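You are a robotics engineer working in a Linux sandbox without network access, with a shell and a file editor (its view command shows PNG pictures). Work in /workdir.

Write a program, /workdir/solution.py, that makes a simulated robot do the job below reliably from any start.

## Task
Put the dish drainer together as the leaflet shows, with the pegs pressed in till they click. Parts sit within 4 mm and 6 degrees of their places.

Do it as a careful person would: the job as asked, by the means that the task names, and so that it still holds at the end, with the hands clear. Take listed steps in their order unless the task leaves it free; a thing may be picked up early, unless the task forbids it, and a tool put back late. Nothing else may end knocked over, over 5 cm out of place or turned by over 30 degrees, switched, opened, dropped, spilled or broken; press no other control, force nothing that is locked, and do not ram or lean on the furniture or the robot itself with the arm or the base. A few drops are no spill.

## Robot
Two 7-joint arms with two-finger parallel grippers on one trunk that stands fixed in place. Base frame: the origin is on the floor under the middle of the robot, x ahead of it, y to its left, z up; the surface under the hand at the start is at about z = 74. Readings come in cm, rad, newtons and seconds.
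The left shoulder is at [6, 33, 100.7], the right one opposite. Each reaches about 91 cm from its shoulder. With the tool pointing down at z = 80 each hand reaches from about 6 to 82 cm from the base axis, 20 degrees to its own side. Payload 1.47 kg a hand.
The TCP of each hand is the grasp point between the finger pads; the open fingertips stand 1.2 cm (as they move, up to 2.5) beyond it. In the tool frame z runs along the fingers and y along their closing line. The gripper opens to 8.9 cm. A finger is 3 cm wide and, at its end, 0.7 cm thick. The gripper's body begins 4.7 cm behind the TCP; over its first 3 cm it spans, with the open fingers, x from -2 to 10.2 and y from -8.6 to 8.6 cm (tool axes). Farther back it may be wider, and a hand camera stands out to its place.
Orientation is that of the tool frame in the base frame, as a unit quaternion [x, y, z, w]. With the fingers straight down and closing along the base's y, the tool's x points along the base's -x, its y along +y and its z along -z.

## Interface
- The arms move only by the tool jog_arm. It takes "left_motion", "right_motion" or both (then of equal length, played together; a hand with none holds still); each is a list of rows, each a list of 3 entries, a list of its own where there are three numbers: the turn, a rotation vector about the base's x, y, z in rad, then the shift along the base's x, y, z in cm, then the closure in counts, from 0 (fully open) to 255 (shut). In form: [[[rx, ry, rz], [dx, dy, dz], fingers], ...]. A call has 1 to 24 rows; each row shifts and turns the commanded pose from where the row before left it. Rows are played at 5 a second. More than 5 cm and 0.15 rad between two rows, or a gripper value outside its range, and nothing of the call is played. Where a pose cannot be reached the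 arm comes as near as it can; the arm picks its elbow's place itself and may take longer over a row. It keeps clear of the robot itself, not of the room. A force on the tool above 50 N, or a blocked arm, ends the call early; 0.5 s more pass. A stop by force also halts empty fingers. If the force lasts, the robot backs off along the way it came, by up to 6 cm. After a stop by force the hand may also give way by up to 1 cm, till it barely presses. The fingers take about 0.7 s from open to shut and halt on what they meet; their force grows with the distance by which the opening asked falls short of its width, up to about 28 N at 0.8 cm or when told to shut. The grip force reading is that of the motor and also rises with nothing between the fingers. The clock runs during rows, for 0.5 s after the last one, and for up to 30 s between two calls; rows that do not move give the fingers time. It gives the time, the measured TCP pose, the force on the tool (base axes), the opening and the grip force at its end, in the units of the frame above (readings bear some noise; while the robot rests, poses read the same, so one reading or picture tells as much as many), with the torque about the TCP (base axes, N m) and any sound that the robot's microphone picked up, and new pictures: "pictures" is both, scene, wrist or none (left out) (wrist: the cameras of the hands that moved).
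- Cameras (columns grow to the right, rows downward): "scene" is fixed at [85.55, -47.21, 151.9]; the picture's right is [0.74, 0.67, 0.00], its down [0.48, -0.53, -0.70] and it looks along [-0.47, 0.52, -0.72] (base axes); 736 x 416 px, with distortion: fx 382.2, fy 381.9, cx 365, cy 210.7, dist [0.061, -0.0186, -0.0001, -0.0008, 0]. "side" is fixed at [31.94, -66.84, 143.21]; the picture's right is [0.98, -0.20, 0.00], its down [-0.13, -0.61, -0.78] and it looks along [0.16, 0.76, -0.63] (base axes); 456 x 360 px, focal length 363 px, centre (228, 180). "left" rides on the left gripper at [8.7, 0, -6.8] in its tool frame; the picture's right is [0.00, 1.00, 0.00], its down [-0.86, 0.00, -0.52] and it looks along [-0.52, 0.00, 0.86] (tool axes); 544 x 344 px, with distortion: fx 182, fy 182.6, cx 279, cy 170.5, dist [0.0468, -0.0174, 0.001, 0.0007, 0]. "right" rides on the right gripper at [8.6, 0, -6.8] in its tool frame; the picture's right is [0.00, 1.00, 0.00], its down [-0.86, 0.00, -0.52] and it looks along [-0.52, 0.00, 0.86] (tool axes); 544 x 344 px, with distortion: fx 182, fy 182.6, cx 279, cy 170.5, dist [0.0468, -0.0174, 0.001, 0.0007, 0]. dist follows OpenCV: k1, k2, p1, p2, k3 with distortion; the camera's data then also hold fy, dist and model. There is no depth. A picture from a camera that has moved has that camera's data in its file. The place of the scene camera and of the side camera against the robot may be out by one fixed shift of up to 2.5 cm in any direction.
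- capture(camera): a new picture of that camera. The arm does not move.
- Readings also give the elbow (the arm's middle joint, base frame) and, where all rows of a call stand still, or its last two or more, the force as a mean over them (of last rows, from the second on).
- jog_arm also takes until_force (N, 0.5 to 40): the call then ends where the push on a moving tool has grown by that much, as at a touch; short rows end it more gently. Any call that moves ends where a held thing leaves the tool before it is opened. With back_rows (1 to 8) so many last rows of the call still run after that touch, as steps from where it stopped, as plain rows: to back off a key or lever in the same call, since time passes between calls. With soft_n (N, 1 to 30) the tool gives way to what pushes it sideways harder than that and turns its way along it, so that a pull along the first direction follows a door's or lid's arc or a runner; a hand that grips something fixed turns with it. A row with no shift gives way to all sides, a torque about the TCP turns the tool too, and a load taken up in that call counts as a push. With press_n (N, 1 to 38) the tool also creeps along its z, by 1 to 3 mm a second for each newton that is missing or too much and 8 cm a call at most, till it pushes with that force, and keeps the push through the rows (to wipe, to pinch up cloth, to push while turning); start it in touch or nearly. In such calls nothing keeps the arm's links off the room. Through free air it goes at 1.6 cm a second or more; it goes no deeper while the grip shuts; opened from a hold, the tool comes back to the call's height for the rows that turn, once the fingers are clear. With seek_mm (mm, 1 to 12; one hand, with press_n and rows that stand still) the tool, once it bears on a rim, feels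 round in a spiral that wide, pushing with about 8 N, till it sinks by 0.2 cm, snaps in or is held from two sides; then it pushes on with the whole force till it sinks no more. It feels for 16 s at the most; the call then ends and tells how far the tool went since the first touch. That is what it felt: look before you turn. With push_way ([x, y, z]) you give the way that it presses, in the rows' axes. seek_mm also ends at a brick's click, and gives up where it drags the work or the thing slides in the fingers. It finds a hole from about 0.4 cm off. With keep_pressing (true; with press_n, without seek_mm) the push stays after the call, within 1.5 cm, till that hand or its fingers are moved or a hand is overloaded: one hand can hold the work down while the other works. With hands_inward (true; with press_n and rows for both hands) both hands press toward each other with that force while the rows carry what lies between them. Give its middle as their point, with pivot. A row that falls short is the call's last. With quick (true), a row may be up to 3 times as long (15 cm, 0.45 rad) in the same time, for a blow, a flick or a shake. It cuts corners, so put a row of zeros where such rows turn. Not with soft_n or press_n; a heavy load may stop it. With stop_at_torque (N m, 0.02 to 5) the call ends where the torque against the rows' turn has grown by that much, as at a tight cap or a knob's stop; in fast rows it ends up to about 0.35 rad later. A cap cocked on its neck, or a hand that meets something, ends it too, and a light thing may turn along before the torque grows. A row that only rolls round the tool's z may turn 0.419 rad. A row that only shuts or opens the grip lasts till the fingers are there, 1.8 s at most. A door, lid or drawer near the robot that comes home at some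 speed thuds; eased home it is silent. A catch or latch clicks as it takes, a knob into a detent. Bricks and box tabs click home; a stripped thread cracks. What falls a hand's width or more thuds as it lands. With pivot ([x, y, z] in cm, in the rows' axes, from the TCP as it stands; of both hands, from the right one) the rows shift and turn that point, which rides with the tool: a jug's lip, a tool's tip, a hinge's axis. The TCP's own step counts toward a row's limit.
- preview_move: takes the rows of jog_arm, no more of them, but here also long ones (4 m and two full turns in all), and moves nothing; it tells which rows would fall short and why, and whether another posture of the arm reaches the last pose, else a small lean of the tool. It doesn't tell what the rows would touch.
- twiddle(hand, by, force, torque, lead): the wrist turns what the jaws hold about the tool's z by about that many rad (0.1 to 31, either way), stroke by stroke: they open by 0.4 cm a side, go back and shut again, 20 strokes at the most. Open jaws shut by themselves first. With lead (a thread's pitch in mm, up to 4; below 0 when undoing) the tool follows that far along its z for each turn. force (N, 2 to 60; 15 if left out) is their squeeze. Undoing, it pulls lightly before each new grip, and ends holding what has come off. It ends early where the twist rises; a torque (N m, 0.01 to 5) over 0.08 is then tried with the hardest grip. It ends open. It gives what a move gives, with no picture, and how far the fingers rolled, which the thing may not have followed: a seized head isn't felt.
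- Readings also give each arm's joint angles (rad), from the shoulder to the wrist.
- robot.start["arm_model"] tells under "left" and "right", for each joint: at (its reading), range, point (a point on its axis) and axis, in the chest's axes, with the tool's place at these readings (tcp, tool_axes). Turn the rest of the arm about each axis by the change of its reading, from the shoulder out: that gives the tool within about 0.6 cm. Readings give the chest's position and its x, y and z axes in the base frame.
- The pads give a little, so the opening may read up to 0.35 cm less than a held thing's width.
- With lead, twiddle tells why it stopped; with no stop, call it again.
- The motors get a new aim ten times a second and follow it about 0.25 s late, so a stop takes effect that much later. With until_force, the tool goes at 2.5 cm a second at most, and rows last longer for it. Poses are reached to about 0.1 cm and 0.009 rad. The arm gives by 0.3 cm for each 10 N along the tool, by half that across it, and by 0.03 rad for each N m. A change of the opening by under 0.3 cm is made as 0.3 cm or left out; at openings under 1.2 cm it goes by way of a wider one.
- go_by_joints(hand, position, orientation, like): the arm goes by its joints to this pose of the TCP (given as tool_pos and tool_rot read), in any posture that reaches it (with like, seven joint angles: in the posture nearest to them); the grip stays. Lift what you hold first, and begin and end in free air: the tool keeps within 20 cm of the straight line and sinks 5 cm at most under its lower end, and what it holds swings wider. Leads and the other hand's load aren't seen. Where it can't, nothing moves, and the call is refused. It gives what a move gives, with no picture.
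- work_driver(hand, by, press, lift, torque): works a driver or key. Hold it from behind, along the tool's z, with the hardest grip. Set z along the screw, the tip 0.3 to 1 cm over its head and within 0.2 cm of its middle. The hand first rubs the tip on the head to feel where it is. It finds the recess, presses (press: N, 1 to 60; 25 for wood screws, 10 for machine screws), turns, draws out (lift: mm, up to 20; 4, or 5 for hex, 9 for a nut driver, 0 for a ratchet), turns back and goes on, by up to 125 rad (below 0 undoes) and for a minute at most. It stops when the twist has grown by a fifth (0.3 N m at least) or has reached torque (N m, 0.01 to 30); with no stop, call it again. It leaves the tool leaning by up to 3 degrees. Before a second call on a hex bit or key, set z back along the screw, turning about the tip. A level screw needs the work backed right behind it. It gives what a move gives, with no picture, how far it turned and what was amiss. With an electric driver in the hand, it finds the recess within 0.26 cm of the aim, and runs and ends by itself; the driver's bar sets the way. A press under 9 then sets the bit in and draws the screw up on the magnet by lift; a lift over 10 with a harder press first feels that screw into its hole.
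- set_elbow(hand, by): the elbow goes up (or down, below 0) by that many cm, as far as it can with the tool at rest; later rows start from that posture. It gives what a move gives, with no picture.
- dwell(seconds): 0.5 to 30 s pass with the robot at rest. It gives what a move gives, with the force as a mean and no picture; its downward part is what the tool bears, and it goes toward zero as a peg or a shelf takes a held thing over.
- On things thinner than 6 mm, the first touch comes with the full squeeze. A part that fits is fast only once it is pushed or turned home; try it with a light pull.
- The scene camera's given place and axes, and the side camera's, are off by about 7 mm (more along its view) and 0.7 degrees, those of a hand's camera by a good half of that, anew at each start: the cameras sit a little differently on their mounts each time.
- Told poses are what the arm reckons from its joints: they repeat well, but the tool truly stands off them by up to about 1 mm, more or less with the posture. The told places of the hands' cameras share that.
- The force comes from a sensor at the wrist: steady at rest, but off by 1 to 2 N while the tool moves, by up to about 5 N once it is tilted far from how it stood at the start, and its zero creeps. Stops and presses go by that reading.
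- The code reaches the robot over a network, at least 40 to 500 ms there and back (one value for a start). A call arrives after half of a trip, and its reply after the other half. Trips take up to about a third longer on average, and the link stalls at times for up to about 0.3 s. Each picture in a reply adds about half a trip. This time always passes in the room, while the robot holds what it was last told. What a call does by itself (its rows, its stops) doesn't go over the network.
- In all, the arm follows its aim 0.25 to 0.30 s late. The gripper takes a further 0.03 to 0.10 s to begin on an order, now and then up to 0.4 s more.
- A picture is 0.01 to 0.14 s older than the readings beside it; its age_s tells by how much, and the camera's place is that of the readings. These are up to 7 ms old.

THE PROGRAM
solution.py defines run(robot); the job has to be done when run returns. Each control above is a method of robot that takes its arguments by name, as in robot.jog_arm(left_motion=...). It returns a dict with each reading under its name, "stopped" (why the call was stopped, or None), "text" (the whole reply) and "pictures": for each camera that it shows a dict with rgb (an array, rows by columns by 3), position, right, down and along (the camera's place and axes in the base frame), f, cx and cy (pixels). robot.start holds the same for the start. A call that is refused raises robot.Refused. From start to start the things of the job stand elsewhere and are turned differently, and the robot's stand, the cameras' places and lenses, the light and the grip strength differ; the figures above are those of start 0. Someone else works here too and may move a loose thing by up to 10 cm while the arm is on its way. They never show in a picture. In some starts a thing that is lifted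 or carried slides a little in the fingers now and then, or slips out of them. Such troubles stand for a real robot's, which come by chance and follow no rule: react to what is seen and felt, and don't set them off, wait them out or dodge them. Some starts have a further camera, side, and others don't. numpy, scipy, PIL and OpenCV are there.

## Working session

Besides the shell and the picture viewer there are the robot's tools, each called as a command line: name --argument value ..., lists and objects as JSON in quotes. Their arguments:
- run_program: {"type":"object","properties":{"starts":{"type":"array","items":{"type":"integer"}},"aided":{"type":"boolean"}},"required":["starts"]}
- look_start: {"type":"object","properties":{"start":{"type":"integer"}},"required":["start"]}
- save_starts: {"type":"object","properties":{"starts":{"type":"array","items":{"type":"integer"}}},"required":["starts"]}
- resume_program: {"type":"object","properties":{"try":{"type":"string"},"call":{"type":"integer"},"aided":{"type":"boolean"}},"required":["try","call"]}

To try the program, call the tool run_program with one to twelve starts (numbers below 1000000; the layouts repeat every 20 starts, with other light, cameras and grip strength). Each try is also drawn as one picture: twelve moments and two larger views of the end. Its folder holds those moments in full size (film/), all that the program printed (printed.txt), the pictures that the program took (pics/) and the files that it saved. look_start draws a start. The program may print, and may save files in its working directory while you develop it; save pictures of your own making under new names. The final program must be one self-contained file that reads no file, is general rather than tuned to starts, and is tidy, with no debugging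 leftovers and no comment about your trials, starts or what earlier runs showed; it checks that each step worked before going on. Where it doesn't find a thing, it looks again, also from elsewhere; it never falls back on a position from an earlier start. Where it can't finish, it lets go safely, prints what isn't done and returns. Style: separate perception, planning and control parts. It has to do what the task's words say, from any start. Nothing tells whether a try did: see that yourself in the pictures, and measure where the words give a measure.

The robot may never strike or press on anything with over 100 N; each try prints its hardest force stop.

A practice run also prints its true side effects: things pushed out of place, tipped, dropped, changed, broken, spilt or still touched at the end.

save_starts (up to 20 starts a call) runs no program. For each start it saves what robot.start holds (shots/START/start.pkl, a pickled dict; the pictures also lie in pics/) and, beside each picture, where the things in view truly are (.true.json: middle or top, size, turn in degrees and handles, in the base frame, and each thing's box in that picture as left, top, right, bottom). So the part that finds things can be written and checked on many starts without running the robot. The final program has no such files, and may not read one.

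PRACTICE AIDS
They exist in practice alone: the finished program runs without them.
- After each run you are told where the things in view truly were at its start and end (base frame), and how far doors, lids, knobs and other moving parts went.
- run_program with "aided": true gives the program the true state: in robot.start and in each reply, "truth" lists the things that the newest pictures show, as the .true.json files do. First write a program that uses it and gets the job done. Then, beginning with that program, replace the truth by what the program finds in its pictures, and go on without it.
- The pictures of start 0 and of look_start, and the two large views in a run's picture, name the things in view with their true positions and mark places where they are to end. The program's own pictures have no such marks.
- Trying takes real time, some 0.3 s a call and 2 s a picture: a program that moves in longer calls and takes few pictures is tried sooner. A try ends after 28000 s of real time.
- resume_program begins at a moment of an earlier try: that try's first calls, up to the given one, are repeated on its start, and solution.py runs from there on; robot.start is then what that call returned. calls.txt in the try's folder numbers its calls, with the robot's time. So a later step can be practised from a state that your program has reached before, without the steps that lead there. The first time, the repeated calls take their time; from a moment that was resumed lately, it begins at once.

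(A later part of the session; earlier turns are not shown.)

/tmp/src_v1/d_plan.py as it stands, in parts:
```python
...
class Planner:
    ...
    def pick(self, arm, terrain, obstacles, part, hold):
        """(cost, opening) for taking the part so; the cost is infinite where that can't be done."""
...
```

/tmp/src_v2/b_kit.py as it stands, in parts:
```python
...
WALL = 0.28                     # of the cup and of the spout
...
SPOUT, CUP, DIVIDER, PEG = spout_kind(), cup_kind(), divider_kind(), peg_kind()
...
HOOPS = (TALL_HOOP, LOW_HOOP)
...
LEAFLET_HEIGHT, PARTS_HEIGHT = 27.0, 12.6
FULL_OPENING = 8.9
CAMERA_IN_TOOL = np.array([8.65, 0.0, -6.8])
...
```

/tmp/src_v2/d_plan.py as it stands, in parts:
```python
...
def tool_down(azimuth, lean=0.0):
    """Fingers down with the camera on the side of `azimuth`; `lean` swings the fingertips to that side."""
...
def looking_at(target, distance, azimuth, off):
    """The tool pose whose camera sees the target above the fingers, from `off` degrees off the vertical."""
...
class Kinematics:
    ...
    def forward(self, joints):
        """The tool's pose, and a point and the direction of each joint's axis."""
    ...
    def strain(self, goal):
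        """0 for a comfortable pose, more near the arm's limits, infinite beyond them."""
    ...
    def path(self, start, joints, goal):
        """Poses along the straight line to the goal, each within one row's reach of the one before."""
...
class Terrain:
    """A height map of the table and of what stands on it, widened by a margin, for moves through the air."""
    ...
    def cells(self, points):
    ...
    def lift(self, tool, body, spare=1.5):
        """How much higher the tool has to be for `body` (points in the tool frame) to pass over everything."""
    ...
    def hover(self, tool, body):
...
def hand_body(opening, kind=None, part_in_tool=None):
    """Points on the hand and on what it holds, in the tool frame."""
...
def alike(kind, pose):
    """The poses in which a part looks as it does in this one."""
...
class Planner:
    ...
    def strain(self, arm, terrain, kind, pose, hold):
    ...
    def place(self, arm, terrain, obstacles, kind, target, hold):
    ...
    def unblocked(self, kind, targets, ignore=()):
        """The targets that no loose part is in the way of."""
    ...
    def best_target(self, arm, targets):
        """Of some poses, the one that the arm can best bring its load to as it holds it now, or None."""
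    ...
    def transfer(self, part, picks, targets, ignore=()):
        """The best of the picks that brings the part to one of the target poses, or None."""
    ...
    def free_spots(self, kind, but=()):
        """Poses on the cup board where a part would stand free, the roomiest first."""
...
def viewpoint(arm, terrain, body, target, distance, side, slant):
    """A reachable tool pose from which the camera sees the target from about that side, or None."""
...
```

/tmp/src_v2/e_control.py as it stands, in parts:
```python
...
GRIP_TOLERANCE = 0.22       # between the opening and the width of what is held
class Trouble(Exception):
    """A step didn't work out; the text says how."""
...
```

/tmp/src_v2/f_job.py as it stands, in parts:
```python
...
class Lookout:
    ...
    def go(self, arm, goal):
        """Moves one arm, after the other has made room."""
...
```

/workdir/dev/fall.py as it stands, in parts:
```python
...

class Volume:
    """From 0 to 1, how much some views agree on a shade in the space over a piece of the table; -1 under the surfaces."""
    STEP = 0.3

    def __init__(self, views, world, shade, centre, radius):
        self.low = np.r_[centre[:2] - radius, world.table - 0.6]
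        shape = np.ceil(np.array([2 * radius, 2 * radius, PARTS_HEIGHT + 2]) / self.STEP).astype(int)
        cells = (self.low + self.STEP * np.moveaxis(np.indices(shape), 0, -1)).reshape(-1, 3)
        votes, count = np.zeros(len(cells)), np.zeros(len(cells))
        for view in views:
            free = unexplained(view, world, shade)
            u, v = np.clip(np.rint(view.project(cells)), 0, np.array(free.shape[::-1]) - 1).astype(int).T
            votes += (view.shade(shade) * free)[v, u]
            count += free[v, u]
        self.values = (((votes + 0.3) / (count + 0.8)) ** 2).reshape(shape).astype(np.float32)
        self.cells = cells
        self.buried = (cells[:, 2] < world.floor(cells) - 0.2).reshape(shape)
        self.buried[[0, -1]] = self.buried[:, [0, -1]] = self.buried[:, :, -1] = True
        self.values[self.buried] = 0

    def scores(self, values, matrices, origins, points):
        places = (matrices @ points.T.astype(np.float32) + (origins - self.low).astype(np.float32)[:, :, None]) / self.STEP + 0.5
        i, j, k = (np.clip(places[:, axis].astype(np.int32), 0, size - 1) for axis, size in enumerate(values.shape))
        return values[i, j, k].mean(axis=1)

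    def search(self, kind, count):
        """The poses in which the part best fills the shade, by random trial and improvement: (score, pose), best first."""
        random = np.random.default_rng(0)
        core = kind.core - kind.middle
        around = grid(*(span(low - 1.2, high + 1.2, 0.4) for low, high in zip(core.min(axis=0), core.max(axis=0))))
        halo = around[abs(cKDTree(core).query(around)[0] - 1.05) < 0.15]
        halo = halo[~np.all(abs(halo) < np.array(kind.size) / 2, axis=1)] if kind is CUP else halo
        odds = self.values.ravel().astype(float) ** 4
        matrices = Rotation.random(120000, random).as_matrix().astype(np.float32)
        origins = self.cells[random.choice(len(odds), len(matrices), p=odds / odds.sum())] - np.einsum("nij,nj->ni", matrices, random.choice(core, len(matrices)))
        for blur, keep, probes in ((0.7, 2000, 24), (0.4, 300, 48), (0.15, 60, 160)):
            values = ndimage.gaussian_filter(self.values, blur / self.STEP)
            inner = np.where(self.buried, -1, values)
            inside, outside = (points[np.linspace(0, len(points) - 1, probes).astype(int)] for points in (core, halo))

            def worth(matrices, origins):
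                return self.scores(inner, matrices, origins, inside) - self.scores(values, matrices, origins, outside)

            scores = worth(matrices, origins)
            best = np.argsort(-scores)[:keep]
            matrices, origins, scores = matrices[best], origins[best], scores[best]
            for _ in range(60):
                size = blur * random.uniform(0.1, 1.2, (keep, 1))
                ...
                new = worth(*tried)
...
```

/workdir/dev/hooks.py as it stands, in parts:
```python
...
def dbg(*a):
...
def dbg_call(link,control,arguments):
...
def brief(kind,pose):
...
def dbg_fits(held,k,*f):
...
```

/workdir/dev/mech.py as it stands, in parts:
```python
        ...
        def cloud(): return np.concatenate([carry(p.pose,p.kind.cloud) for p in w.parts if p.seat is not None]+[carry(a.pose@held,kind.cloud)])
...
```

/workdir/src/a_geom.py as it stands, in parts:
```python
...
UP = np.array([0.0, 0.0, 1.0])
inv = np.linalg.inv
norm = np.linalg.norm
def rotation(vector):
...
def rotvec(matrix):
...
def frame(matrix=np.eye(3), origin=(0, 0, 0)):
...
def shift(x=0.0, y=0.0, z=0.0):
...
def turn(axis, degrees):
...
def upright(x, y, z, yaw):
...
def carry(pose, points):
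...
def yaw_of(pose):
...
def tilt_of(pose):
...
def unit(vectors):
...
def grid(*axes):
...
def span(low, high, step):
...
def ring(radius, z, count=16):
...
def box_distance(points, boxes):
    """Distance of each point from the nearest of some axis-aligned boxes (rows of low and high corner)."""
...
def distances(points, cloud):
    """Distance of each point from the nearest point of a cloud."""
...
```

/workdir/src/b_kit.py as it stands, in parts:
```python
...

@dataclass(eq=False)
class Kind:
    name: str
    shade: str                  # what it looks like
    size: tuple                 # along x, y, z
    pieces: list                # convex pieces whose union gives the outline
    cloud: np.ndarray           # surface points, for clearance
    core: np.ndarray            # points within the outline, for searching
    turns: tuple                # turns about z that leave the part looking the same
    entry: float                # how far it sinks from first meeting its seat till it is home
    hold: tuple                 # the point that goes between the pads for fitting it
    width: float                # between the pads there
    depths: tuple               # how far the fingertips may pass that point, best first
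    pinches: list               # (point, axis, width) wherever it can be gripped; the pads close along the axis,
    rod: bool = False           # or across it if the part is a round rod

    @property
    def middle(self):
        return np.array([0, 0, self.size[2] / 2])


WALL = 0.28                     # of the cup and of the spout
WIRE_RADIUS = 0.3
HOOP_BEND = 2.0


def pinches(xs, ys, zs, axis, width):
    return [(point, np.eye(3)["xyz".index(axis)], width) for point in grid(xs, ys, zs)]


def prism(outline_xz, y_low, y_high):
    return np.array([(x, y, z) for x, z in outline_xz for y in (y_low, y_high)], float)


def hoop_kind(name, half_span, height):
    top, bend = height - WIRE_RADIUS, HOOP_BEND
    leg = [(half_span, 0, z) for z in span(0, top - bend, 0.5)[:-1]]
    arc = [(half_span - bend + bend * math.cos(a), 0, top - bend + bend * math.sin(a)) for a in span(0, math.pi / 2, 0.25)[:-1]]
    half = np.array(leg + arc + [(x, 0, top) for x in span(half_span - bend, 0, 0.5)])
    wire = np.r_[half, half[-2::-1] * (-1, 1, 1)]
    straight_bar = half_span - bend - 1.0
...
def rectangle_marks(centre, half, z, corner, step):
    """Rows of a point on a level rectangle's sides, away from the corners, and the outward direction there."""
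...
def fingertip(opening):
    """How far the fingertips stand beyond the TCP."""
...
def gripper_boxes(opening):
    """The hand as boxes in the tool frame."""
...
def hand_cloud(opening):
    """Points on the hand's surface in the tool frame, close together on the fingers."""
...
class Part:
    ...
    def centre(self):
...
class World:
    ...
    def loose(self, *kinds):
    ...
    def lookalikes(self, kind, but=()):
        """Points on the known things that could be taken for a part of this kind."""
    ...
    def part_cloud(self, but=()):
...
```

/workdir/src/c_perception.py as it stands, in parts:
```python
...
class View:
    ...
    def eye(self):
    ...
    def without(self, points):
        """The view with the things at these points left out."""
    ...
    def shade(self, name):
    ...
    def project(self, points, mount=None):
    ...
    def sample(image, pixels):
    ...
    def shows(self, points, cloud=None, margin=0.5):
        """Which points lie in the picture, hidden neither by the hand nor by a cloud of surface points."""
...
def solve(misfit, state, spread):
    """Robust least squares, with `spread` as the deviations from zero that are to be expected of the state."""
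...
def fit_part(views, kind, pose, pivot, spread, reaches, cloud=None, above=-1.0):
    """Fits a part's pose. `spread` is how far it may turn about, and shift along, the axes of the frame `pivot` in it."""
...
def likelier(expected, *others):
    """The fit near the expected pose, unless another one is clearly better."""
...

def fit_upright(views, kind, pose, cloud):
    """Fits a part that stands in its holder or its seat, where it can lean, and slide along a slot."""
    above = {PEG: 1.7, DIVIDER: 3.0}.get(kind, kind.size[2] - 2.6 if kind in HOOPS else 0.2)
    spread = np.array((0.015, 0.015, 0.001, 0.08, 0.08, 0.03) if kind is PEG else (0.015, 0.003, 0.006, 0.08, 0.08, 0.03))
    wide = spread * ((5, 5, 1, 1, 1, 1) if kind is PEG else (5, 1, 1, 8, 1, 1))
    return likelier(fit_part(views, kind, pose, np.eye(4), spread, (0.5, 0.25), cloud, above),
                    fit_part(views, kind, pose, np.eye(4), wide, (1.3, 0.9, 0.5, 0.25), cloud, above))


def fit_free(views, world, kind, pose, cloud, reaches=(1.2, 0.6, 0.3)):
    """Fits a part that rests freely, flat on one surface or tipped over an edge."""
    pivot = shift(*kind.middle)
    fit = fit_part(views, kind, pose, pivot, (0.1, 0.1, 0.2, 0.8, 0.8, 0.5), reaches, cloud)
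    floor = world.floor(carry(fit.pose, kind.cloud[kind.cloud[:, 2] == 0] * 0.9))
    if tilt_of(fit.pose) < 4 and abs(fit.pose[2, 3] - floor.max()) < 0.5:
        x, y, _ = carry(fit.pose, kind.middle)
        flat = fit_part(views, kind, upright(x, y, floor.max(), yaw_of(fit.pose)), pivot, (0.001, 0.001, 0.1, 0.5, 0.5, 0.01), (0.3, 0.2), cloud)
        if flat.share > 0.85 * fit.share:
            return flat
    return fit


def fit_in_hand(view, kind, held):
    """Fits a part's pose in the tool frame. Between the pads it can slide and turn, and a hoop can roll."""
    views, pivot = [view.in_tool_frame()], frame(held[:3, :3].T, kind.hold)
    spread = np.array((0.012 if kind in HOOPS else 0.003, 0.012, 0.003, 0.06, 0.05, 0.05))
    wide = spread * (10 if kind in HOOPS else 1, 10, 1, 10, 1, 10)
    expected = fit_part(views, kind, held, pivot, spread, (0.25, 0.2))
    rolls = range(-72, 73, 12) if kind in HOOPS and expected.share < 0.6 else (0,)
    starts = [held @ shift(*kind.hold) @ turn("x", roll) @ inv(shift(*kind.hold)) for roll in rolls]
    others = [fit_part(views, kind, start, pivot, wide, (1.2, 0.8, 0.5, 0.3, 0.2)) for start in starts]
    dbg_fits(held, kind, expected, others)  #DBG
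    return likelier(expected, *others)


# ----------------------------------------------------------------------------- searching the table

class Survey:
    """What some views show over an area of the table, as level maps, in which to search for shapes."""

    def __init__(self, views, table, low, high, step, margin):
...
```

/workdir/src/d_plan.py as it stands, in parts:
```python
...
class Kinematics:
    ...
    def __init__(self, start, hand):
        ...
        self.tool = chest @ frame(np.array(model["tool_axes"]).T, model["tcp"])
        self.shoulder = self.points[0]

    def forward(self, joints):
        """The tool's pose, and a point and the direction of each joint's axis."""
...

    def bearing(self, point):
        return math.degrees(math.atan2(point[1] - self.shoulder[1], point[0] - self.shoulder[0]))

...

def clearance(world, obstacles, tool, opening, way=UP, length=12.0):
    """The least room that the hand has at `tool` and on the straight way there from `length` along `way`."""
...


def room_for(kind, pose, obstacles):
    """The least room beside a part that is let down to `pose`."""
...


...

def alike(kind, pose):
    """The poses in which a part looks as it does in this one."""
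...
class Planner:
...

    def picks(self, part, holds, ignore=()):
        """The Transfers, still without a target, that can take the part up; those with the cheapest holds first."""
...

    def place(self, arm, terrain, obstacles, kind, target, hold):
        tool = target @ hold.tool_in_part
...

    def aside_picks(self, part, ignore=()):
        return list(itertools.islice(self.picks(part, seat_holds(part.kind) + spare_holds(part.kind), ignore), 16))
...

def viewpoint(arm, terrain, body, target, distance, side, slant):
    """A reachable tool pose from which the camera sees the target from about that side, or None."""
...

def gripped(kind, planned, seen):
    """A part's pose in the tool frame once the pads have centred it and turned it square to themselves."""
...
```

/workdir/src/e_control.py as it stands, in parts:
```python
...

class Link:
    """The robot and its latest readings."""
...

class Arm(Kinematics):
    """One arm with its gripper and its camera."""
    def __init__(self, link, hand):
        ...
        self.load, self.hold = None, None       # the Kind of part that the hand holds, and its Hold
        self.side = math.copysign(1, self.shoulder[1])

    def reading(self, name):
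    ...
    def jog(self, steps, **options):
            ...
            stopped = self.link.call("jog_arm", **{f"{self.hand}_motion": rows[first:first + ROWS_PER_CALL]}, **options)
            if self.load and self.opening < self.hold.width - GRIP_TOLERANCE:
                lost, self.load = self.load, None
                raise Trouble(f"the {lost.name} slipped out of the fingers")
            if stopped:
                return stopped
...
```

```bash
cd /workdir; cat > dev/ed.py <<'E'
def sub(s,a,b,n=1):
    assert s.count(a)>=1,a
    return s.replace(a,b) if n==0 else s.replace(a,b,n)
def between(s,a,b,new):
    i=s.index(a); j=s.index(b,i) if b else len(s); return s[:i]+new+s[j:]
class F:
    def __init__(s,n): s.p=[p for p in __import__('glob').glob('/workdir/src/*.py')+__import__('glob').glob('/workdir/dev/hooks.py') if p.split('/')[-1].startswith(n)][0]; s.t=open(s.p).read()
    def sub(s,a,b,n=1): s.t=sub(s.t,a,b,n); return s
    def between(s,a,b,new): s.t=between(s.t,a,b,new); return s
    def __enter__(s): return s
    def __exit__(s,e,*a):
        if e is None: open(s.p,'w').write(s.t)
E
PYTHONPATH=dev python3 - <<'E'
from ed import *
with F('c_') as f:
    f.between("def fit_upright","# ----------------------------------------------------------------------------- searching",'''def fit_upright(views, kind, pose, cloud):
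    """Fits a part that stands in its holder or its seat, where it can lean, and slide along a slot."""
    above = {PEG: 1.7, DIVIDER: 3.0}.get(kind, kind.size[2] - 2.6 if kind in HOOPS else 0.2)
    spread = np.array((0.015, 0.015, 0.001, 0.08, 0.08, 0.03) if kind is PEG else (0.015, 0.003, 0.006, 0.08, 0.08, 0.03))
    wide = spread * ((5, 5, 1, 1, 1, 1) if kind is PEG else (5, 1, 1, 8, 1, 1))
    return likelier(fit_part(views, kind, pose, np.eye(4), spread, (0.5, 0.25), cloud, above),
                    fit_part(views, kind, pose, np.eye(4), wide, (1.3, 0.9, 0.5, 0.25), cloud, above))


def fit_free(views, world, kind, pose, cloud, reaches=(1.2, 0.6, 0.3)):
    """Fits a part that rests freely, in whatever attitude."""
    pivot = shift(*kind.middle)
    fit = fit_part(views, kind, pose, pivot, (0.1, 0.1, 0.2, 0.8, 0.8, 0.5), reaches, cloud)
    floor = world.floor(carry(fit.pose, kind.cloud[kind.cloud[:, 2] == 0] * 0.9))
    if kind in (CUP, SPOUT) and tilt_of(fit.pose) < 4 and abs(fit.pose[2, 3] - floor.max()) < 0.5:
        x, y, _ = carry(fit.pose, kind.middle)
        flat = fit_part(views, kind, upright(x, y, floor.max(), yaw_of(fit.pose)), pivot, (0.001, 0.001, 0.1, 0.5, 0.5, 0.01), (0.3, 0.2), cloud)
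        if flat.share > 0.85 * fit.share:
            return flat
    return fit


def offset_between(kind, a, b):
    """The farthest that any point of a part lies apart in two poses."""
    return distances(carry(a, kind.core), carry(b, kind.core)).max() if kind is PEG else norm(carry(a, kind.core) - carry(b, kind.core), axis=1).max()


def fit_in_hand(own, others, kind, held, pivot, cloud):
    """Fits a part's pose in the tool frame, in which the views are given too.

    The hand's own view tells small errors best. A slide between the pads shows only from the side, in the other views.
    """
    rolls = kind in HOOPS
    spread = np.array((0.012 if rolls else 0.003, 0.012, 0.003, 0.06, 0.05, 0.05))
    expected = fit_part([own], kind, held, pivot, spread, (0.25, 0.2), cloud)
    if not others and expected.share > 0.5:
        return expected
    wide = spread * (10 if rolls else 1, 10, 1, 10, 1, 10)

    def fits_from(changes):
        return [fit_part([own, *others], kind, held @ pivot @ change @ inv(pivot), pivot, wide, reaches, cloud)
                for change in changes for reaches in ((1.3, 0.8, 0.5, 0.3, 0.2), (0.4, 0.3, 0.2))]

    fits = fits_from([np.eye(4)])
    if max(fit.share for fit in fits) < 0.7:
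        fits += fits_from([shift(x, 0, z) for x, z in ((1, 0), (-1, 0), (0, 1), (0, -1))] + [turn("y", 12), turn("y", -12)]
                          + [turn("x", roll) for roll in range(-70, 71, 10) if rolls])
    best = max(fits, key=lambda fit: fit.matched * fit.share)
    unmoved = fit_part([own, *others], kind, expected.pose, pivot, spread / 3, (0.2,), cloud)
    dbg_fits(held, kind, expected, unmoved, best)  #DBG
    if offset_between(kind, best.pose, expected.pose) < 0.3 or best.share < max(0.55, unmoved.share + 0.04):
        return expected
    return best


''')
    f.t=f.t.rstrip('\n')+'''


class Volume:
    """From 0 to 1, how much some views agree on a shade, throughout the space over a piece of the table."""
    STEP = 0.3

    def __init__(self, views, world, shade, centre, radius):
        self.low = np.r_[centre[:2] - radius, world.table - 0.6]
        shape = np.ceil(np.array([2 * radius, 2 * radius, PARTS_HEIGHT + 2]) / self.STEP).astype(int)
        self.cells = (self.low + self.STEP * np.moveaxis(np.indices(shape), 0, -1)).reshape(-1, 3)
        votes, voters = np.zeros((2, len(self.cells)))
        for view in views:
            u, v = np.clip(np.rint(view.project(self.cells)), 0, np.array(view.free.shape[::-1]) - 1).astype(int).T
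            votes += (view.shade(shade) * view.free)[v, u]
            voters += view.free[v, u]
        barred = self.cells[:, 2] < world.floor(self.cells) - 0.2
        if world.leaflet is not None:
            x, y, z = carry(inv(world.leaflet), self.cells).T
            barred |= (x > 0.73 * z) & (abs(y) < 22)
        self.barred = np.pad(barred.reshape(shape)[1:-1, 1:-1, 1:-1], 1, constant_values=True)
        self.values = (((votes + 0.3) / (voters + 0.8)) ** 2).reshape(shape).astype(np.float32) * ~self.barred

    def mean(self, values, matrices, origins, points):
        """The mean of the values at some points, for each of many poses."""
        places = (matrices @ points.T.astype(np.float32) + (origins - self.low).astype(np.float32)[:, :, None]) / self.STEP + 0.5
        i, j, k = (np.clip(places[:, axis].astype(np.int32), 0, size - 1) for axis, size in enumerate(values.shape))
        return values[i, j, k].mean(axis=1)

    def search(self, kind, count):
        """Distinct poses in which the part fills the shade best, found by random trial and improvement."""
        random = np.random.default_rng(0)
        core = kind.core - kind.middle
        halo = grid(*(span(low - 1.2, high + 1.2, 0.4) for low, high in zip(core.min(axis=0), core.max(axis=0))))
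        halo = halo[abs(distances(halo, core) - 1.05) < 0.15]
        if kind is CUP:
            halo = halo[np.any(abs(halo) > np.array(kind.size) / 2, axis=1)]
        odds = self.values.ravel().astype(float) ** 4
        matrices = Rotation.random(120000, random).as_matrix().astype(np.float32)
        origins = (self.cells[random.choice(len(odds), len(matrices), p=odds / odds.sum())]
                   - np.einsum("nij,nj->ni", matrices, random.choice(core, len(matrices))))
        for blur, keep, probes in ((0.7, 2000, 24), (0.4, 400, 48), (0.15, 120, 160)):
            values = ndimage.gaussian_filter(self.values, blur / self.STEP)
            allowed = np.where(self.barred, -1, values)
            inside, outside = (points[np.linspace(0, len(points) - 1, probes).astype(int)] for points in (core, halo))

            def worth(*poses):
                return self.mean(allowed, *poses, inside) - self.mean(values, *poses, outside)

            best = np.argsort(-worth(matrices, origins))[:keep]
            matrices, origins = matrices[best], origins[best]
            scores = worth(matrices, origins)
            for _ in range(60):
                swings, steps = random.normal(size=(2, keep, 3)) * blur * random.uniform(0.1, 1.2, (keep, 1))
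                tried = Rotation.from_rotvec(swings / 4).as_matrix().astype(np.float32) @ matrices, origins + steps
                new = worth(*tried)
                better = new > scores
                matrices[better], origins[better], scores[better] = tried[0][better], tried[1][better], new[better]
        found = []
        for k in np.argsort(-scores):
            pose = frame(Rotation.from_matrix(matrices[k]).as_matrix(), origins[k]) @ shift(*-kind.middle)
            if all(distances(carry(pose, kind.core), carry(other, kind.core)).max() > 0.9 for other in found):
                found.append(pose)
        return found[:count]


def upended(kind, pose):
    return pose @ shift(z=kind.size[2]) @ turn("x", 180)


def mouth_contrast(views, pose):
    """How much darker than its rim the cup's top is: far above 0 if the mouth is there, far below if it isn't, 0 if unseen."""
    top = CUP.size[2]
    rim, inside = (carry(pose, rectangle_marks((0, 0), half, top, 0.6, 0.5)[:, 0]) for half in ((4.36, 2.66), (3.7, 2.0)))
    contrasts = [view.sample(view.grey, view.project(rim)).mean() - view.sample(view.grey, view.project(inside)).mean() - 0.35
                 for view in views if unit(carry(inv(pose), view.eye) - top * UP)[2] > 0.3 and view.shows(rim).mean() > 0.8]
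    return np.median(contrasts) if contrasts else 0.0


def find_anyhow(views, world, kind, centre, radius):
    """The best Fit for a part that lies in whatever attitude within `radius` of `centre`."""
    views = [view.without(world.lookalikes(kind)) for view in views]
    poses = Volume(views, world, kind.shade, centre, radius).search(kind, 6)
    if kind in (PEG, SPOUT):
        poses += [upended(kind, pose) for pose in poses[:3]]
    fits = [fit_free(views, world, kind, pose, world.obstacles(), (0.7, 0.4, 0.25)) for pose in poses]
    best = max(fits, key=lambda fit: fit.share * min(fit.matched, 120))
    if kind is CUP:
        best.pose = max(best.pose, upended(kind, best.pose), key=lambda pose: mouth_contrast(views, pose))
    dbg(' anyhow', kind.name, [(f.matched, f.sought) for f in fits], brief(kind, best.pose))  #DBG
    return best
'''
with F('d_') as f:
    f.between("@dataclass\nclass Hold","def alike",'''@dataclass
class Hold:
    """A way to hold a part."""
    tool_in_part: np.ndarray
    point: np.ndarray           # of the part, between the pads
    width: float                # of the part there
    cost: float
    fitting: bool               # the part can be put into its seat when it is held so
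    head_on: bool = False       # the hand comes and goes along its fingers, and not from above

    @property
    def release(self):
        """The opening that lets go."""
        return self.width + 1.2

    def way(self, pose):
        """Along which the open hand leaves the part at `pose`."""
        _, closing, fingers = (pose @ self.tool_in_part)[:3, :3].T
        return -fingers if self.head_on else unit(UP - closing[2] * closing)

    def pivot(self, kind):
        """The frame in the part about which it can turn between the pads: y along their closing line, x along a hoop's wire."""
        across, closing, _ = self.tool_in_part[:3, :3].T
        if kind in HOOPS:
            across = unit(np.cross(closing, np.cross(np.eye(3)[0 if self.point[2] == kind.hold[2] else 2], closing)))
        return frame(np.c_[across, closing, np.cross(across, closing)], self.point)


@dataclass
class Transfer:
    arm: Kinematics
    hold: Hold
    opening: float              # of the fingers on their way to the part
    target: np.ndarray          # where the part is to go, or to be handed over
    cost: float


LEANS = (0, 10, -10, 20, -20, 30, -30, 38, -38)
HOOP_ROLLS = {20: 0.0, -20: 0.0, 30: 0.6, -30: 0.6, 10: 0.6, -10: 0.6, 0: 1.2}    # a rolled hoop shows its legs to the camera
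TIP_ROOM = 0.16                 # kept under the fingertips till they feel their way down


def seat_holds(kind):
    """The ways to hold a part for fitting it, the cheapest first."""
    found = []
    rolls = HOOP_ROLLS if kind in HOOPS else {0: 0.0}
    for side, roll, lean, (rank, depth) in itertools.product(kind.turns if kind is PEG else (0, 180), rolls, LEANS, enumerate(kind.depths)):
        point, cost = np.array(kind.hold, float), 0.3 * rank + rolls[roll] + (lean / 20) ** 2
        if kind is SPOUT:       # a finger that leans outward has to keep off the base's rim
            point[0] += 1.5 * max(0, tool_down(side, lean)[0, 2])
            cost += 0.4 * (side == 0)
        tool = shift(*point) @ turn("x", roll) @ tool_down(side, lean) @ shift(z=depth - fingertip(kind.width))
        found.append(Hold(tool, point, kind.width, cost, fitting=True))
    return sorted(found, key=lambda hold: hold.cost)


def pinch_tool(level, lean, depth, width):
    """A tool pose that leans from the frame `level`, with its pads' deepest corner `depth` past that frame's origin.

    Also gives how far that origin lies inside the pads.
    """
    sine, cosine = abs(math.sin(math.radians(lean))), math.cos(math.radians(lean))
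    inward = min(1.5, depth / (2 * sine)) if lean else 1.5
    inside = (depth - inward * sine) / cosine
    return level @ turn("y", lean) @ shift(math.copysign(1.5 - inward, lean), 0, inside - fingertip(width)), inside


def any_holds(kind, down, tips_over_floor=lambda tool, width: math.inf):
    """The ways to get hold of a part anyhow, the fingers pointing more or less along `down`; the cheapest first."""
    found = []
    for point, axis, width in kind.pinches:
        closings = [axis]
        if kind.rod:
            square = unit(np.cross(axis, down + 1e-3))
            closings = [rotation(axis * math.radians(roll)) @ square for roll in (0, 18, -18, 36, -36)]
        for closing, sign in itertools.product(closings, (1, -1)):
            slope = math.degrees(math.asin(min(1, abs(closing @ down))))
            if slope > 40:
                continue
            fingers = unit(down - (down @ closing) * closing)
            level = frame(np.c_[np.cross(sign * closing, fingers), sign * closing, fingers], point)
            for lean, depth in itertools.product((0, 15, -15, 30, -30, 45, -45, 57, -57), (1.5, 0.7)):
                lack = TIP_ROOM + 0.01 - tips_over_floor(pinch_tool(level, lean, depth, width)[0], width)
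                if lack > 0 and depth > 1 and lack > 0.8:
                    continue
                depth -= max(0, lack) / math.cos(math.radians(slope))
                if depth < (0.3 if lean or slope > 6 else -0.06):
                    continue
                tool, inside = pinch_tool(level, lean, depth, width)
                cost = (0.5 + (lean / 25) ** 2 + (slope / 20) ** 2 + max(0, 1 - inside) + (width in (WALL, SPOUT.size[0]))
                        + 0.1 * norm(np.cross(point - kind.middle, down)))
                found += [Hold(tool, point, width, cost + 0.1 * head_on, False, head_on) for head_on in ((False, True) if lean else (True,))]
    return sorted(found, key=lambda hold: hold.cost)


def room_on_way(points, tool, opening, way, length=12.0):
    """The least distance between the points and the hand, at `tool` and on the straight way there from `length` along `way`."""
    boxes, room = gripper_boxes(opening), 2.0
    local, step = carry(inv(tool), points[norm(points - carry(tool, (0, 0, -8)), axis=1) < 24]), way @ tool[:3, :3]
    for along in np.arange(0, length + 0.1, 1.5):
        near = local - along * step
        near = near[np.all((near > (-8.5, -11, -34)) & (near < (13, 11, 4.5)), axis=1)]
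        room = min(room, box_distance(near, boxes).min(initial=room))
    return room


def over_floor(world, tool, opening):
    """The least height of the hand over the surfaces under it."""
    corners = carry(tool, np.concatenate([grid(*box.T) for box in gripper_boxes(opening)[[0, 1, 8, 9, -1]]]))
    return (corners[:, 2] - world.floor(corners)).min()


def clearance(world, obstacles, tool, opening, way=UP):
    """The least room that the hand has at `tool` and on its way there."""
    return min(over_floor(world, tool, opening) + 0.3, room_on_way(obstacles, tool, opening, way))


''')
    f.between("def clearance(world, obstacles, tool, opening, way=UP, length=12.0)","def room_for","")
    f.between("    def picks(self","    def place(self",'''    def holds_on(self, part):
        """The ways to get hold of a part as it lies."""
        return any_holds(part.kind, -UP @ part.pose[:3, :3],
                         lambda tool, width: min(over_floor(self.world, part.pose @ tool, width + spare) for spare in (0, 1.4)))

    def picks(self, part, holds, ignore=()):
        """The Transfers, still without a target, that can take the part up, in the order of the holds."""
        obstacles, terrain = self.world.obstacles([part, *ignore]), Terrain(self.world, [part, *ignore])
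        arms = [arm for arm in self.arms.values() if norm(part.pose[:2, 3] - arm.shoulder[:2]) < 85]
        own = carry(part.pose, part.kind.cloud)
        for hold in holds:
            tool, way, least = part.pose @ hold.tool_in_part, hold.way(part.pose), 0.25 if part.astray else 0.45
            if over_floor(self.world, tool, hold.width) < TIP_ROOM - 0.01 or room_on_way(obstacles, tool, hold.width, way, 0) < least:
                continue
            for spare in (1.4, 0.9) if hold.width == WALL else (2.4, 1.4, 0.9):
                opening = min(FULL_OPENING, hold.width + spare)
                room = clearance(self.world, obstacles, tool, opening, way)
                if room >= least and (hold.fitting or room_on_way(own, tool, opening, way) > 0.25):
                    for arm in arms:
                        cost = self.strain(arm, terrain, part.kind, part.pose, hold) + 0.3 * (arm.shoulder[1] * part.pose[1, 3] < 0)
                        if cost < math.inf:
                            yield Transfer(arm, hold, opening, None, hold.cost + cost + max(0, 1 - room) + (spare < 1))
                    break

''')
    f.between("    def aside_picks","def viewpoint(",'''    def any_picks(self, part, ignore=()):
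        holds = sorted(self.holds_on(part) + (seat_holds(part.kind) if tilt_of(part.pose) < 30 else []), key=lambda hold: hold.cost)
        return self.picks(part, holds, ignore)

    def resting_poses(self, kind, pose, spot):
        """Poses on a free spot for a part that is in `pose` now: upright if it nearly is, else in the same attitude."""
        attitude = np.eye(4) if kind in (CUP, SPOUT) and tilt_of(pose) < 30 else frame(pose[:3, :3])
        points = carry(attitude, kind.cloud)
        resting = shift(*-points.mean(axis=0)[:2], -points[:, 2].min()) @ attitude
        return [spot @ turn("z", angle) @ resting for angle in range(0, 360, 45)]

    def aside(self, part, then):
        """A Transfer of the part to a free spot, after which the plan `then()` can be made; or None."""
        old, picks = part.pose, list(itertools.islice(self.any_picks(part), 16))
        for spot in self.free_spots(part.kind, [part]) if picks else ():
            moves = []
            for target in self.resting_poses(part.kind, old, spot):
                move = self.transfer(part, picks, [target])
                if move:
                    part.pose = move.target
                    follow = then()
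                    part.pose = old
                    moves += [(move.cost + 2 * follow.cost, move)] if follow else []
            if moves:
                return min(moves, key=lambda entry: entry[0])[1]
        return None

    def make_way(self, part, seat):
        """For a part that can't go to its seat: (part to set aside, its Transfer), or None."""
        others = [other for other in self.world.parts if other.seat is None and not other.in_holder and other is not part]
        plan = self.to_other_hand if part.astray else self.to_seat

        def first_pick(ignore=()):
            return next(self.any_picks(part, ignore), None)

        options = [(other, lambda: plan(part, seat)) for other in others if plan(part, seat, [other])]
        if not part.in_holder and not part.astray:
            options.append((part, lambda: plan(part, seat)))
            if first_pick():
                options.append((part, lambda: plan(part, seat, others)))
            else:
                options += [(other, first_pick) for other in others if first_pick([other])]
        for moved, then in options:
            move = self.aside(moved, then)
            if move:
                return moved, move
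        return None

    def other(self, arm):
        return next(other for other in self.arms.values() if other is not arm)

    def fitting_holds(self, arm, kind, seat, ignore=()):
        """Some of the cheapest holds with which the arm can put a part into the seat."""
        obstacles, terrain = self.world.obstacles(ignore), Terrain(self.world, ignore)
        targets, found = self.unblocked(kind, alike(kind, self.world.base @ seat), ignore), []
        for hold in seat_holds(kind):
            costs = (self.place(arm, terrain, obstacles, kind, target, hold) for target in targets)
            cost = next((cost for cost in costs if cost < math.inf), None)
            if cost is not None:
                found.append(replace(hold, cost=hold.cost + cost))
            if len(found) == 24:
                break
        return found

    def meeting(self, giver, given, kind, holds):
        """The Transfer by which the other arm takes a part out of the giver's hand with one of the holds, or None."""
        taker, terrain, moves = self.other(giver), Terrain(self.world), []
        for hold, room in itertools.islice(open_beside(given, kind, holds), 5):
            costs = [(giver.strain(pose @ given.tool_in_part) + cost, pose) for pose, cost in meeting_poses(terrain, giver, given, hold, kind)]
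            for cost, pose in costs:
                tool = pose @ hold.tool_in_part
                cost += taker.strain(tool) + taker.strain(tool @ shift(z=-HAND_OVER_WAY)) if cost < math.inf else 0
                moves.append(Transfer(taker, hold, min(FULL_OPENING, hold.width + 2.4), pose, cost + hold.cost + max(0, 1.5 - room)))
        return min((move for move in moves if move.cost < math.inf), key=lambda move: move.cost, default=None)

    def hand_over(self, giver, given, kind, fitting):
        """The meeting after which the taker can fit the part; else one after which the giver can take it back and fit it.

        `fitting` gives each arm's fitting holds.
        """
        move = self.meeting(giver, given, kind, fitting[self.other(giver)])
        if move is None and fitting[giver]:
            sides = np.r_[np.eye(3), -np.eye(3)]
            holds = [hold for down in sides[sides @ given.tool_in_part[:3, 2] < 0.4] for hold in any_holds(kind, down) if hold.head_on and hold.cost < 4]
            holds = (hold for hold, _ in open_beside(given, kind, sorted(holds, key=lambda hold: hold.cost))
                     if next(open_beside(hold, kind, fitting[giver]), None))
            move = self.meeting(giver, given, kind, holds)
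            return move and replace(move, cost=move.cost + 3)
        return move

    def to_other_hand(self, part, seat, ignore=()):
        """The best pick after which the part can get to its seat by way of the other hand, or None."""
        fitting = {arm: self.fitting_holds(arm, part.kind, seat, [part, *ignore]) for arm in self.arms.values()}
        picks = list(itertools.islice(self.any_picks(part, ignore), 60)) if any(fitting.values()) else []
        picks.sort(key=lambda pick: pick.cost + 3 * (next(open_beside(pick.hold, part.kind, fitting[self.other(pick.arm)]), None) is None))
        moves = (replace(pick, cost=pick.cost + meeting.cost) for pick in picks[:12]
                 for meeting in [self.hand_over(pick.arm, pick.hold, part.kind, fitting)] if meeting)
        return min(itertools.islice(moves, 4), key=lambda move: move.cost, default=None)

    def next_move(self, kind, seat):
        """The part to take up next for the seat, and its Transfer; that has a target only if the part is just set aside.

        Parts that have fallen come first. None if nothing helps.
        """
        parts = self.world.loose(kind)
        fallen, standing = [part for part in parts if part.astray], [part for part in parts if not part.astray]
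        for group, plan in ((fallen, self.to_seat), (fallen, self.to_other_hand), (standing, self.to_seat),
                            (parts, self.make_way), (standing, self.to_other_hand)):
            moves = [(part, plan(part, seat)) for part in group]
            moves = [move if plan == self.make_way else (part, replace(move, target=None)) for part, move in moves if move]
            if moves:
                return min(moves, key=lambda move: move[1].cost)
        return None

    def resting_place(self, arm):
        """A pose on a free spot where the arm can put its load down, or None."""
        pose = arm.pose @ arm.held
        return self.best_target(arm, [target for spot in self.free_spots(arm.load) for target in self.resting_poses(arm.load, pose, spot)])

    def way_out(self, part, hold):
        """The shift by which a part in the fingers gets out from under other parts, so that it can be lifted."""
        others, obstacles = self.world.part_cloud([part]), cKDTree(self.world.obstacles([part]))
        points, tool = carry(part.pose, part.kind.cloud), part.pose @ hold.tool_in_part

        def covered(step):
            rise = (points + step)[:, None] + span(1, PARTS_HEIGHT, 0.4)[:, None] * UP
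            return distances(others, rise.reshape(-1, 3)).min() < 0.4

        if not covered(np.zeros(3)):
            return np.zeros(3)
        steps = [length * unit(ray + rise * UP) for length in range(2, 14) for rise in (0.15, 0.4, 0.8) for ray in ring(1, 0, 24)]
        for step in steps:
            touches = sum((obstacles.query(points + share * step)[0] < 0.3).sum() for share in span(1 / norm(step), 1, 0.5 / norm(step)))
            if not touches and not covered(step) and room_on_way(obstacles.data, tool, hold.width, unit(step), norm(step)) > 0.2:
                return step
        return np.zeros(3)


HAND_OVER_WAY = 13.0


def open_beside(given, kind, holds):
    """(hold, room) for those of the holds that a second hand can take while the first keeps the hold `given`."""
    giver = carry(given.tool_in_part, hand_cloud(given.release))
    for hold in holds:
        tool, opening = hold.tool_in_part, min(FULL_OPENING, hold.width + 2.4)
        if tool[:3, 2] @ given.tool_in_part[:3, 2] < 0.45:
            room = room_on_way(giver, tool, opening, -tool[:3, 2], 6)
            if room > 0.5 and (hold.fitting or room_on_way(kind.cloud, tool, opening, -tool[:3, 2], 6) > 0.4):
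                yield hold, room


def meeting_poses(terrain, giver, given, taken, kind):
    """(pose, cost) for a part between the two hands, each pointing at it from its own side."""
    a, b = given.tool_in_part[:3, 2], taken.tool_in_part[:3, 2]
    across = unit(a - b)
    down = unit(a + b + 1e-3 * np.cross(across, (0.5, 0.6, 0.7)))
    axes = np.c_[np.cross(down, across * giver.side), -across * giver.side, -down]
    middle = (given.point + taken.point) / 2
    body = np.r_[kind.cloud[::3], carry(given.tool_in_part, hand_body(given.width)), carry(taken.tool_in_part, hand_body(taken.width))]
    for pitch, roll, yaw in itertools.product(range(-90, 91, 30) if a @ b < -0.8 else (0, -30, -60), (0, 25, -25), (0, 25, -25)):
        pose = shift(46, 0, terrain.ceiling + 3) @ turn("z", yaw) @ turn("x", roll) @ turn("y", pitch) @ frame(axes.T) @ shift(*-middle)
        yield terrain.hover(pose, body), (abs(roll) + abs(yaw)) / 80 + abs(pitch) / 200


''')
    f.between("def gripped",None,'''def watching(watcher, terrain, worker, point):
    """A pose from which the watcher sees what the worker holds at `point` along the closing line, clear of the worker; or None."""
    busy, body = worker.figure(worker.joints, worker.opening), watcher.body
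    closing, options = worker.pose[:3, 1], []
    for azimuth, off, distance in itertools.product(range(0, 360, 20), (55, 40, -40, -55), (27, 33)):
        tool = looking_at(point, distance, azimuth, off)
        squareness = abs(unit(carry(tool, CAMERA_IN_TOOL) - point) @ closing)
        if squareness > 0.35 and terrain.lift(tool, body) == 0:
            options.append((watcher.strain(tool) + 3 * (1 - squareness) + distance / 15, tool))
    for cost, tool in sorted(options, key=lambda option: option[0]):
        if cost == math.inf:
            break
        way = [watcher.solve(pose) for pose in watcher.path(watcher.pose, watcher.joints, tool)[::-2]]
        if all(joints is None or distances(watcher.figure(joints, watcher.opening), busy).min() > 6 for joints in way):
            return tool
    return None


def gripped(hold, seen):
    """The hold as it is once the pads have centred the part, seen at `seen` in the tool frame, and turned it square to themselves."""
    planned = inv(hold.tool_in_part)
    matrix = rotation((0, rotvec(seen @ inv(planned))[1], 0)) @ planned[:3, :3]
    return replace(hold, tool_in_part=inv(frame(matrix, carry(seen, hold.point) * (1, 0, 1) - matrix @ hold.point)))
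''')
    f.sub('''        self.shoulder = self.points[0]
''','''        self.shoulder = self.points[0]
        self.side = math.copysign(1, self.shoulder[1])
''')
    f.sub('''    def bearing(self''','''    def figure(self, joints, opening):
        """Points on the hand and on the arm from the elbow on."""
        tool, points, _ = self.forward(joints)
        middles = np.linspace(points[3], points[5], 8)
        return np.r_[carry(tool, hand_cloud(opening)[::7]), (middles[:, None] + 6 * np.r_[np.eye(3), -np.eye(3)]).reshape(-1, 3)]

    def bearing(self''')
with F('e_') as f:
    f.sub('''        self.side = math.copysign(1, self.shoulder[1])
''','''        self.parked = False
        link.arms.append(self)
''')
    f.between("class Link","class Arm",'''class Slip(Trouble):
    """A part has left the fingers."""

    def __init__(self, kind, place):
        super().__init__(f"the {kind.name} slipped out of the fingers")
        self.place = place


class Link:
    """The robot and its latest readings."""

    def __init__(self, robot):
        self.robot, self.readings, self.arms = robot, robot.start, []

    def call(self, control, **arguments):
        """Returns why the call was stopped, or None."""
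        try:
            self.readings = getattr(self.robot, control)(**arguments)
        except self.robot.Refused as refusal:
            raise Trouble(f"the robot refused a move: {refusal}")
        dbg_call(self, control, arguments)  #DBG
        for arm in self.arms:
            if arm.load and arm.opening < arm.hold.width - GRIP_TOLERANCE:
                lost, arm.load = arm.load, None
                raise Slip(lost, carry(arm.pose @ arm.held, lost.middle))
        return self.readings["stopped"]


''')
    f.between("            if self.load and self.opening <","            if stopped:","")
E
python3 - <<'E'
import numpy as np,math
# check handedness of the meeting axes
across=np.array([0,-1.,0]); down=np.array([0,0,-1.]); side=1
print(np.c_[np.cross(down,across*side),-across*side,-down])
E
```

```text
[[-1. -0. -0.]
 [-0.  1. -0.]
 [-0. -0.  1.]]
```

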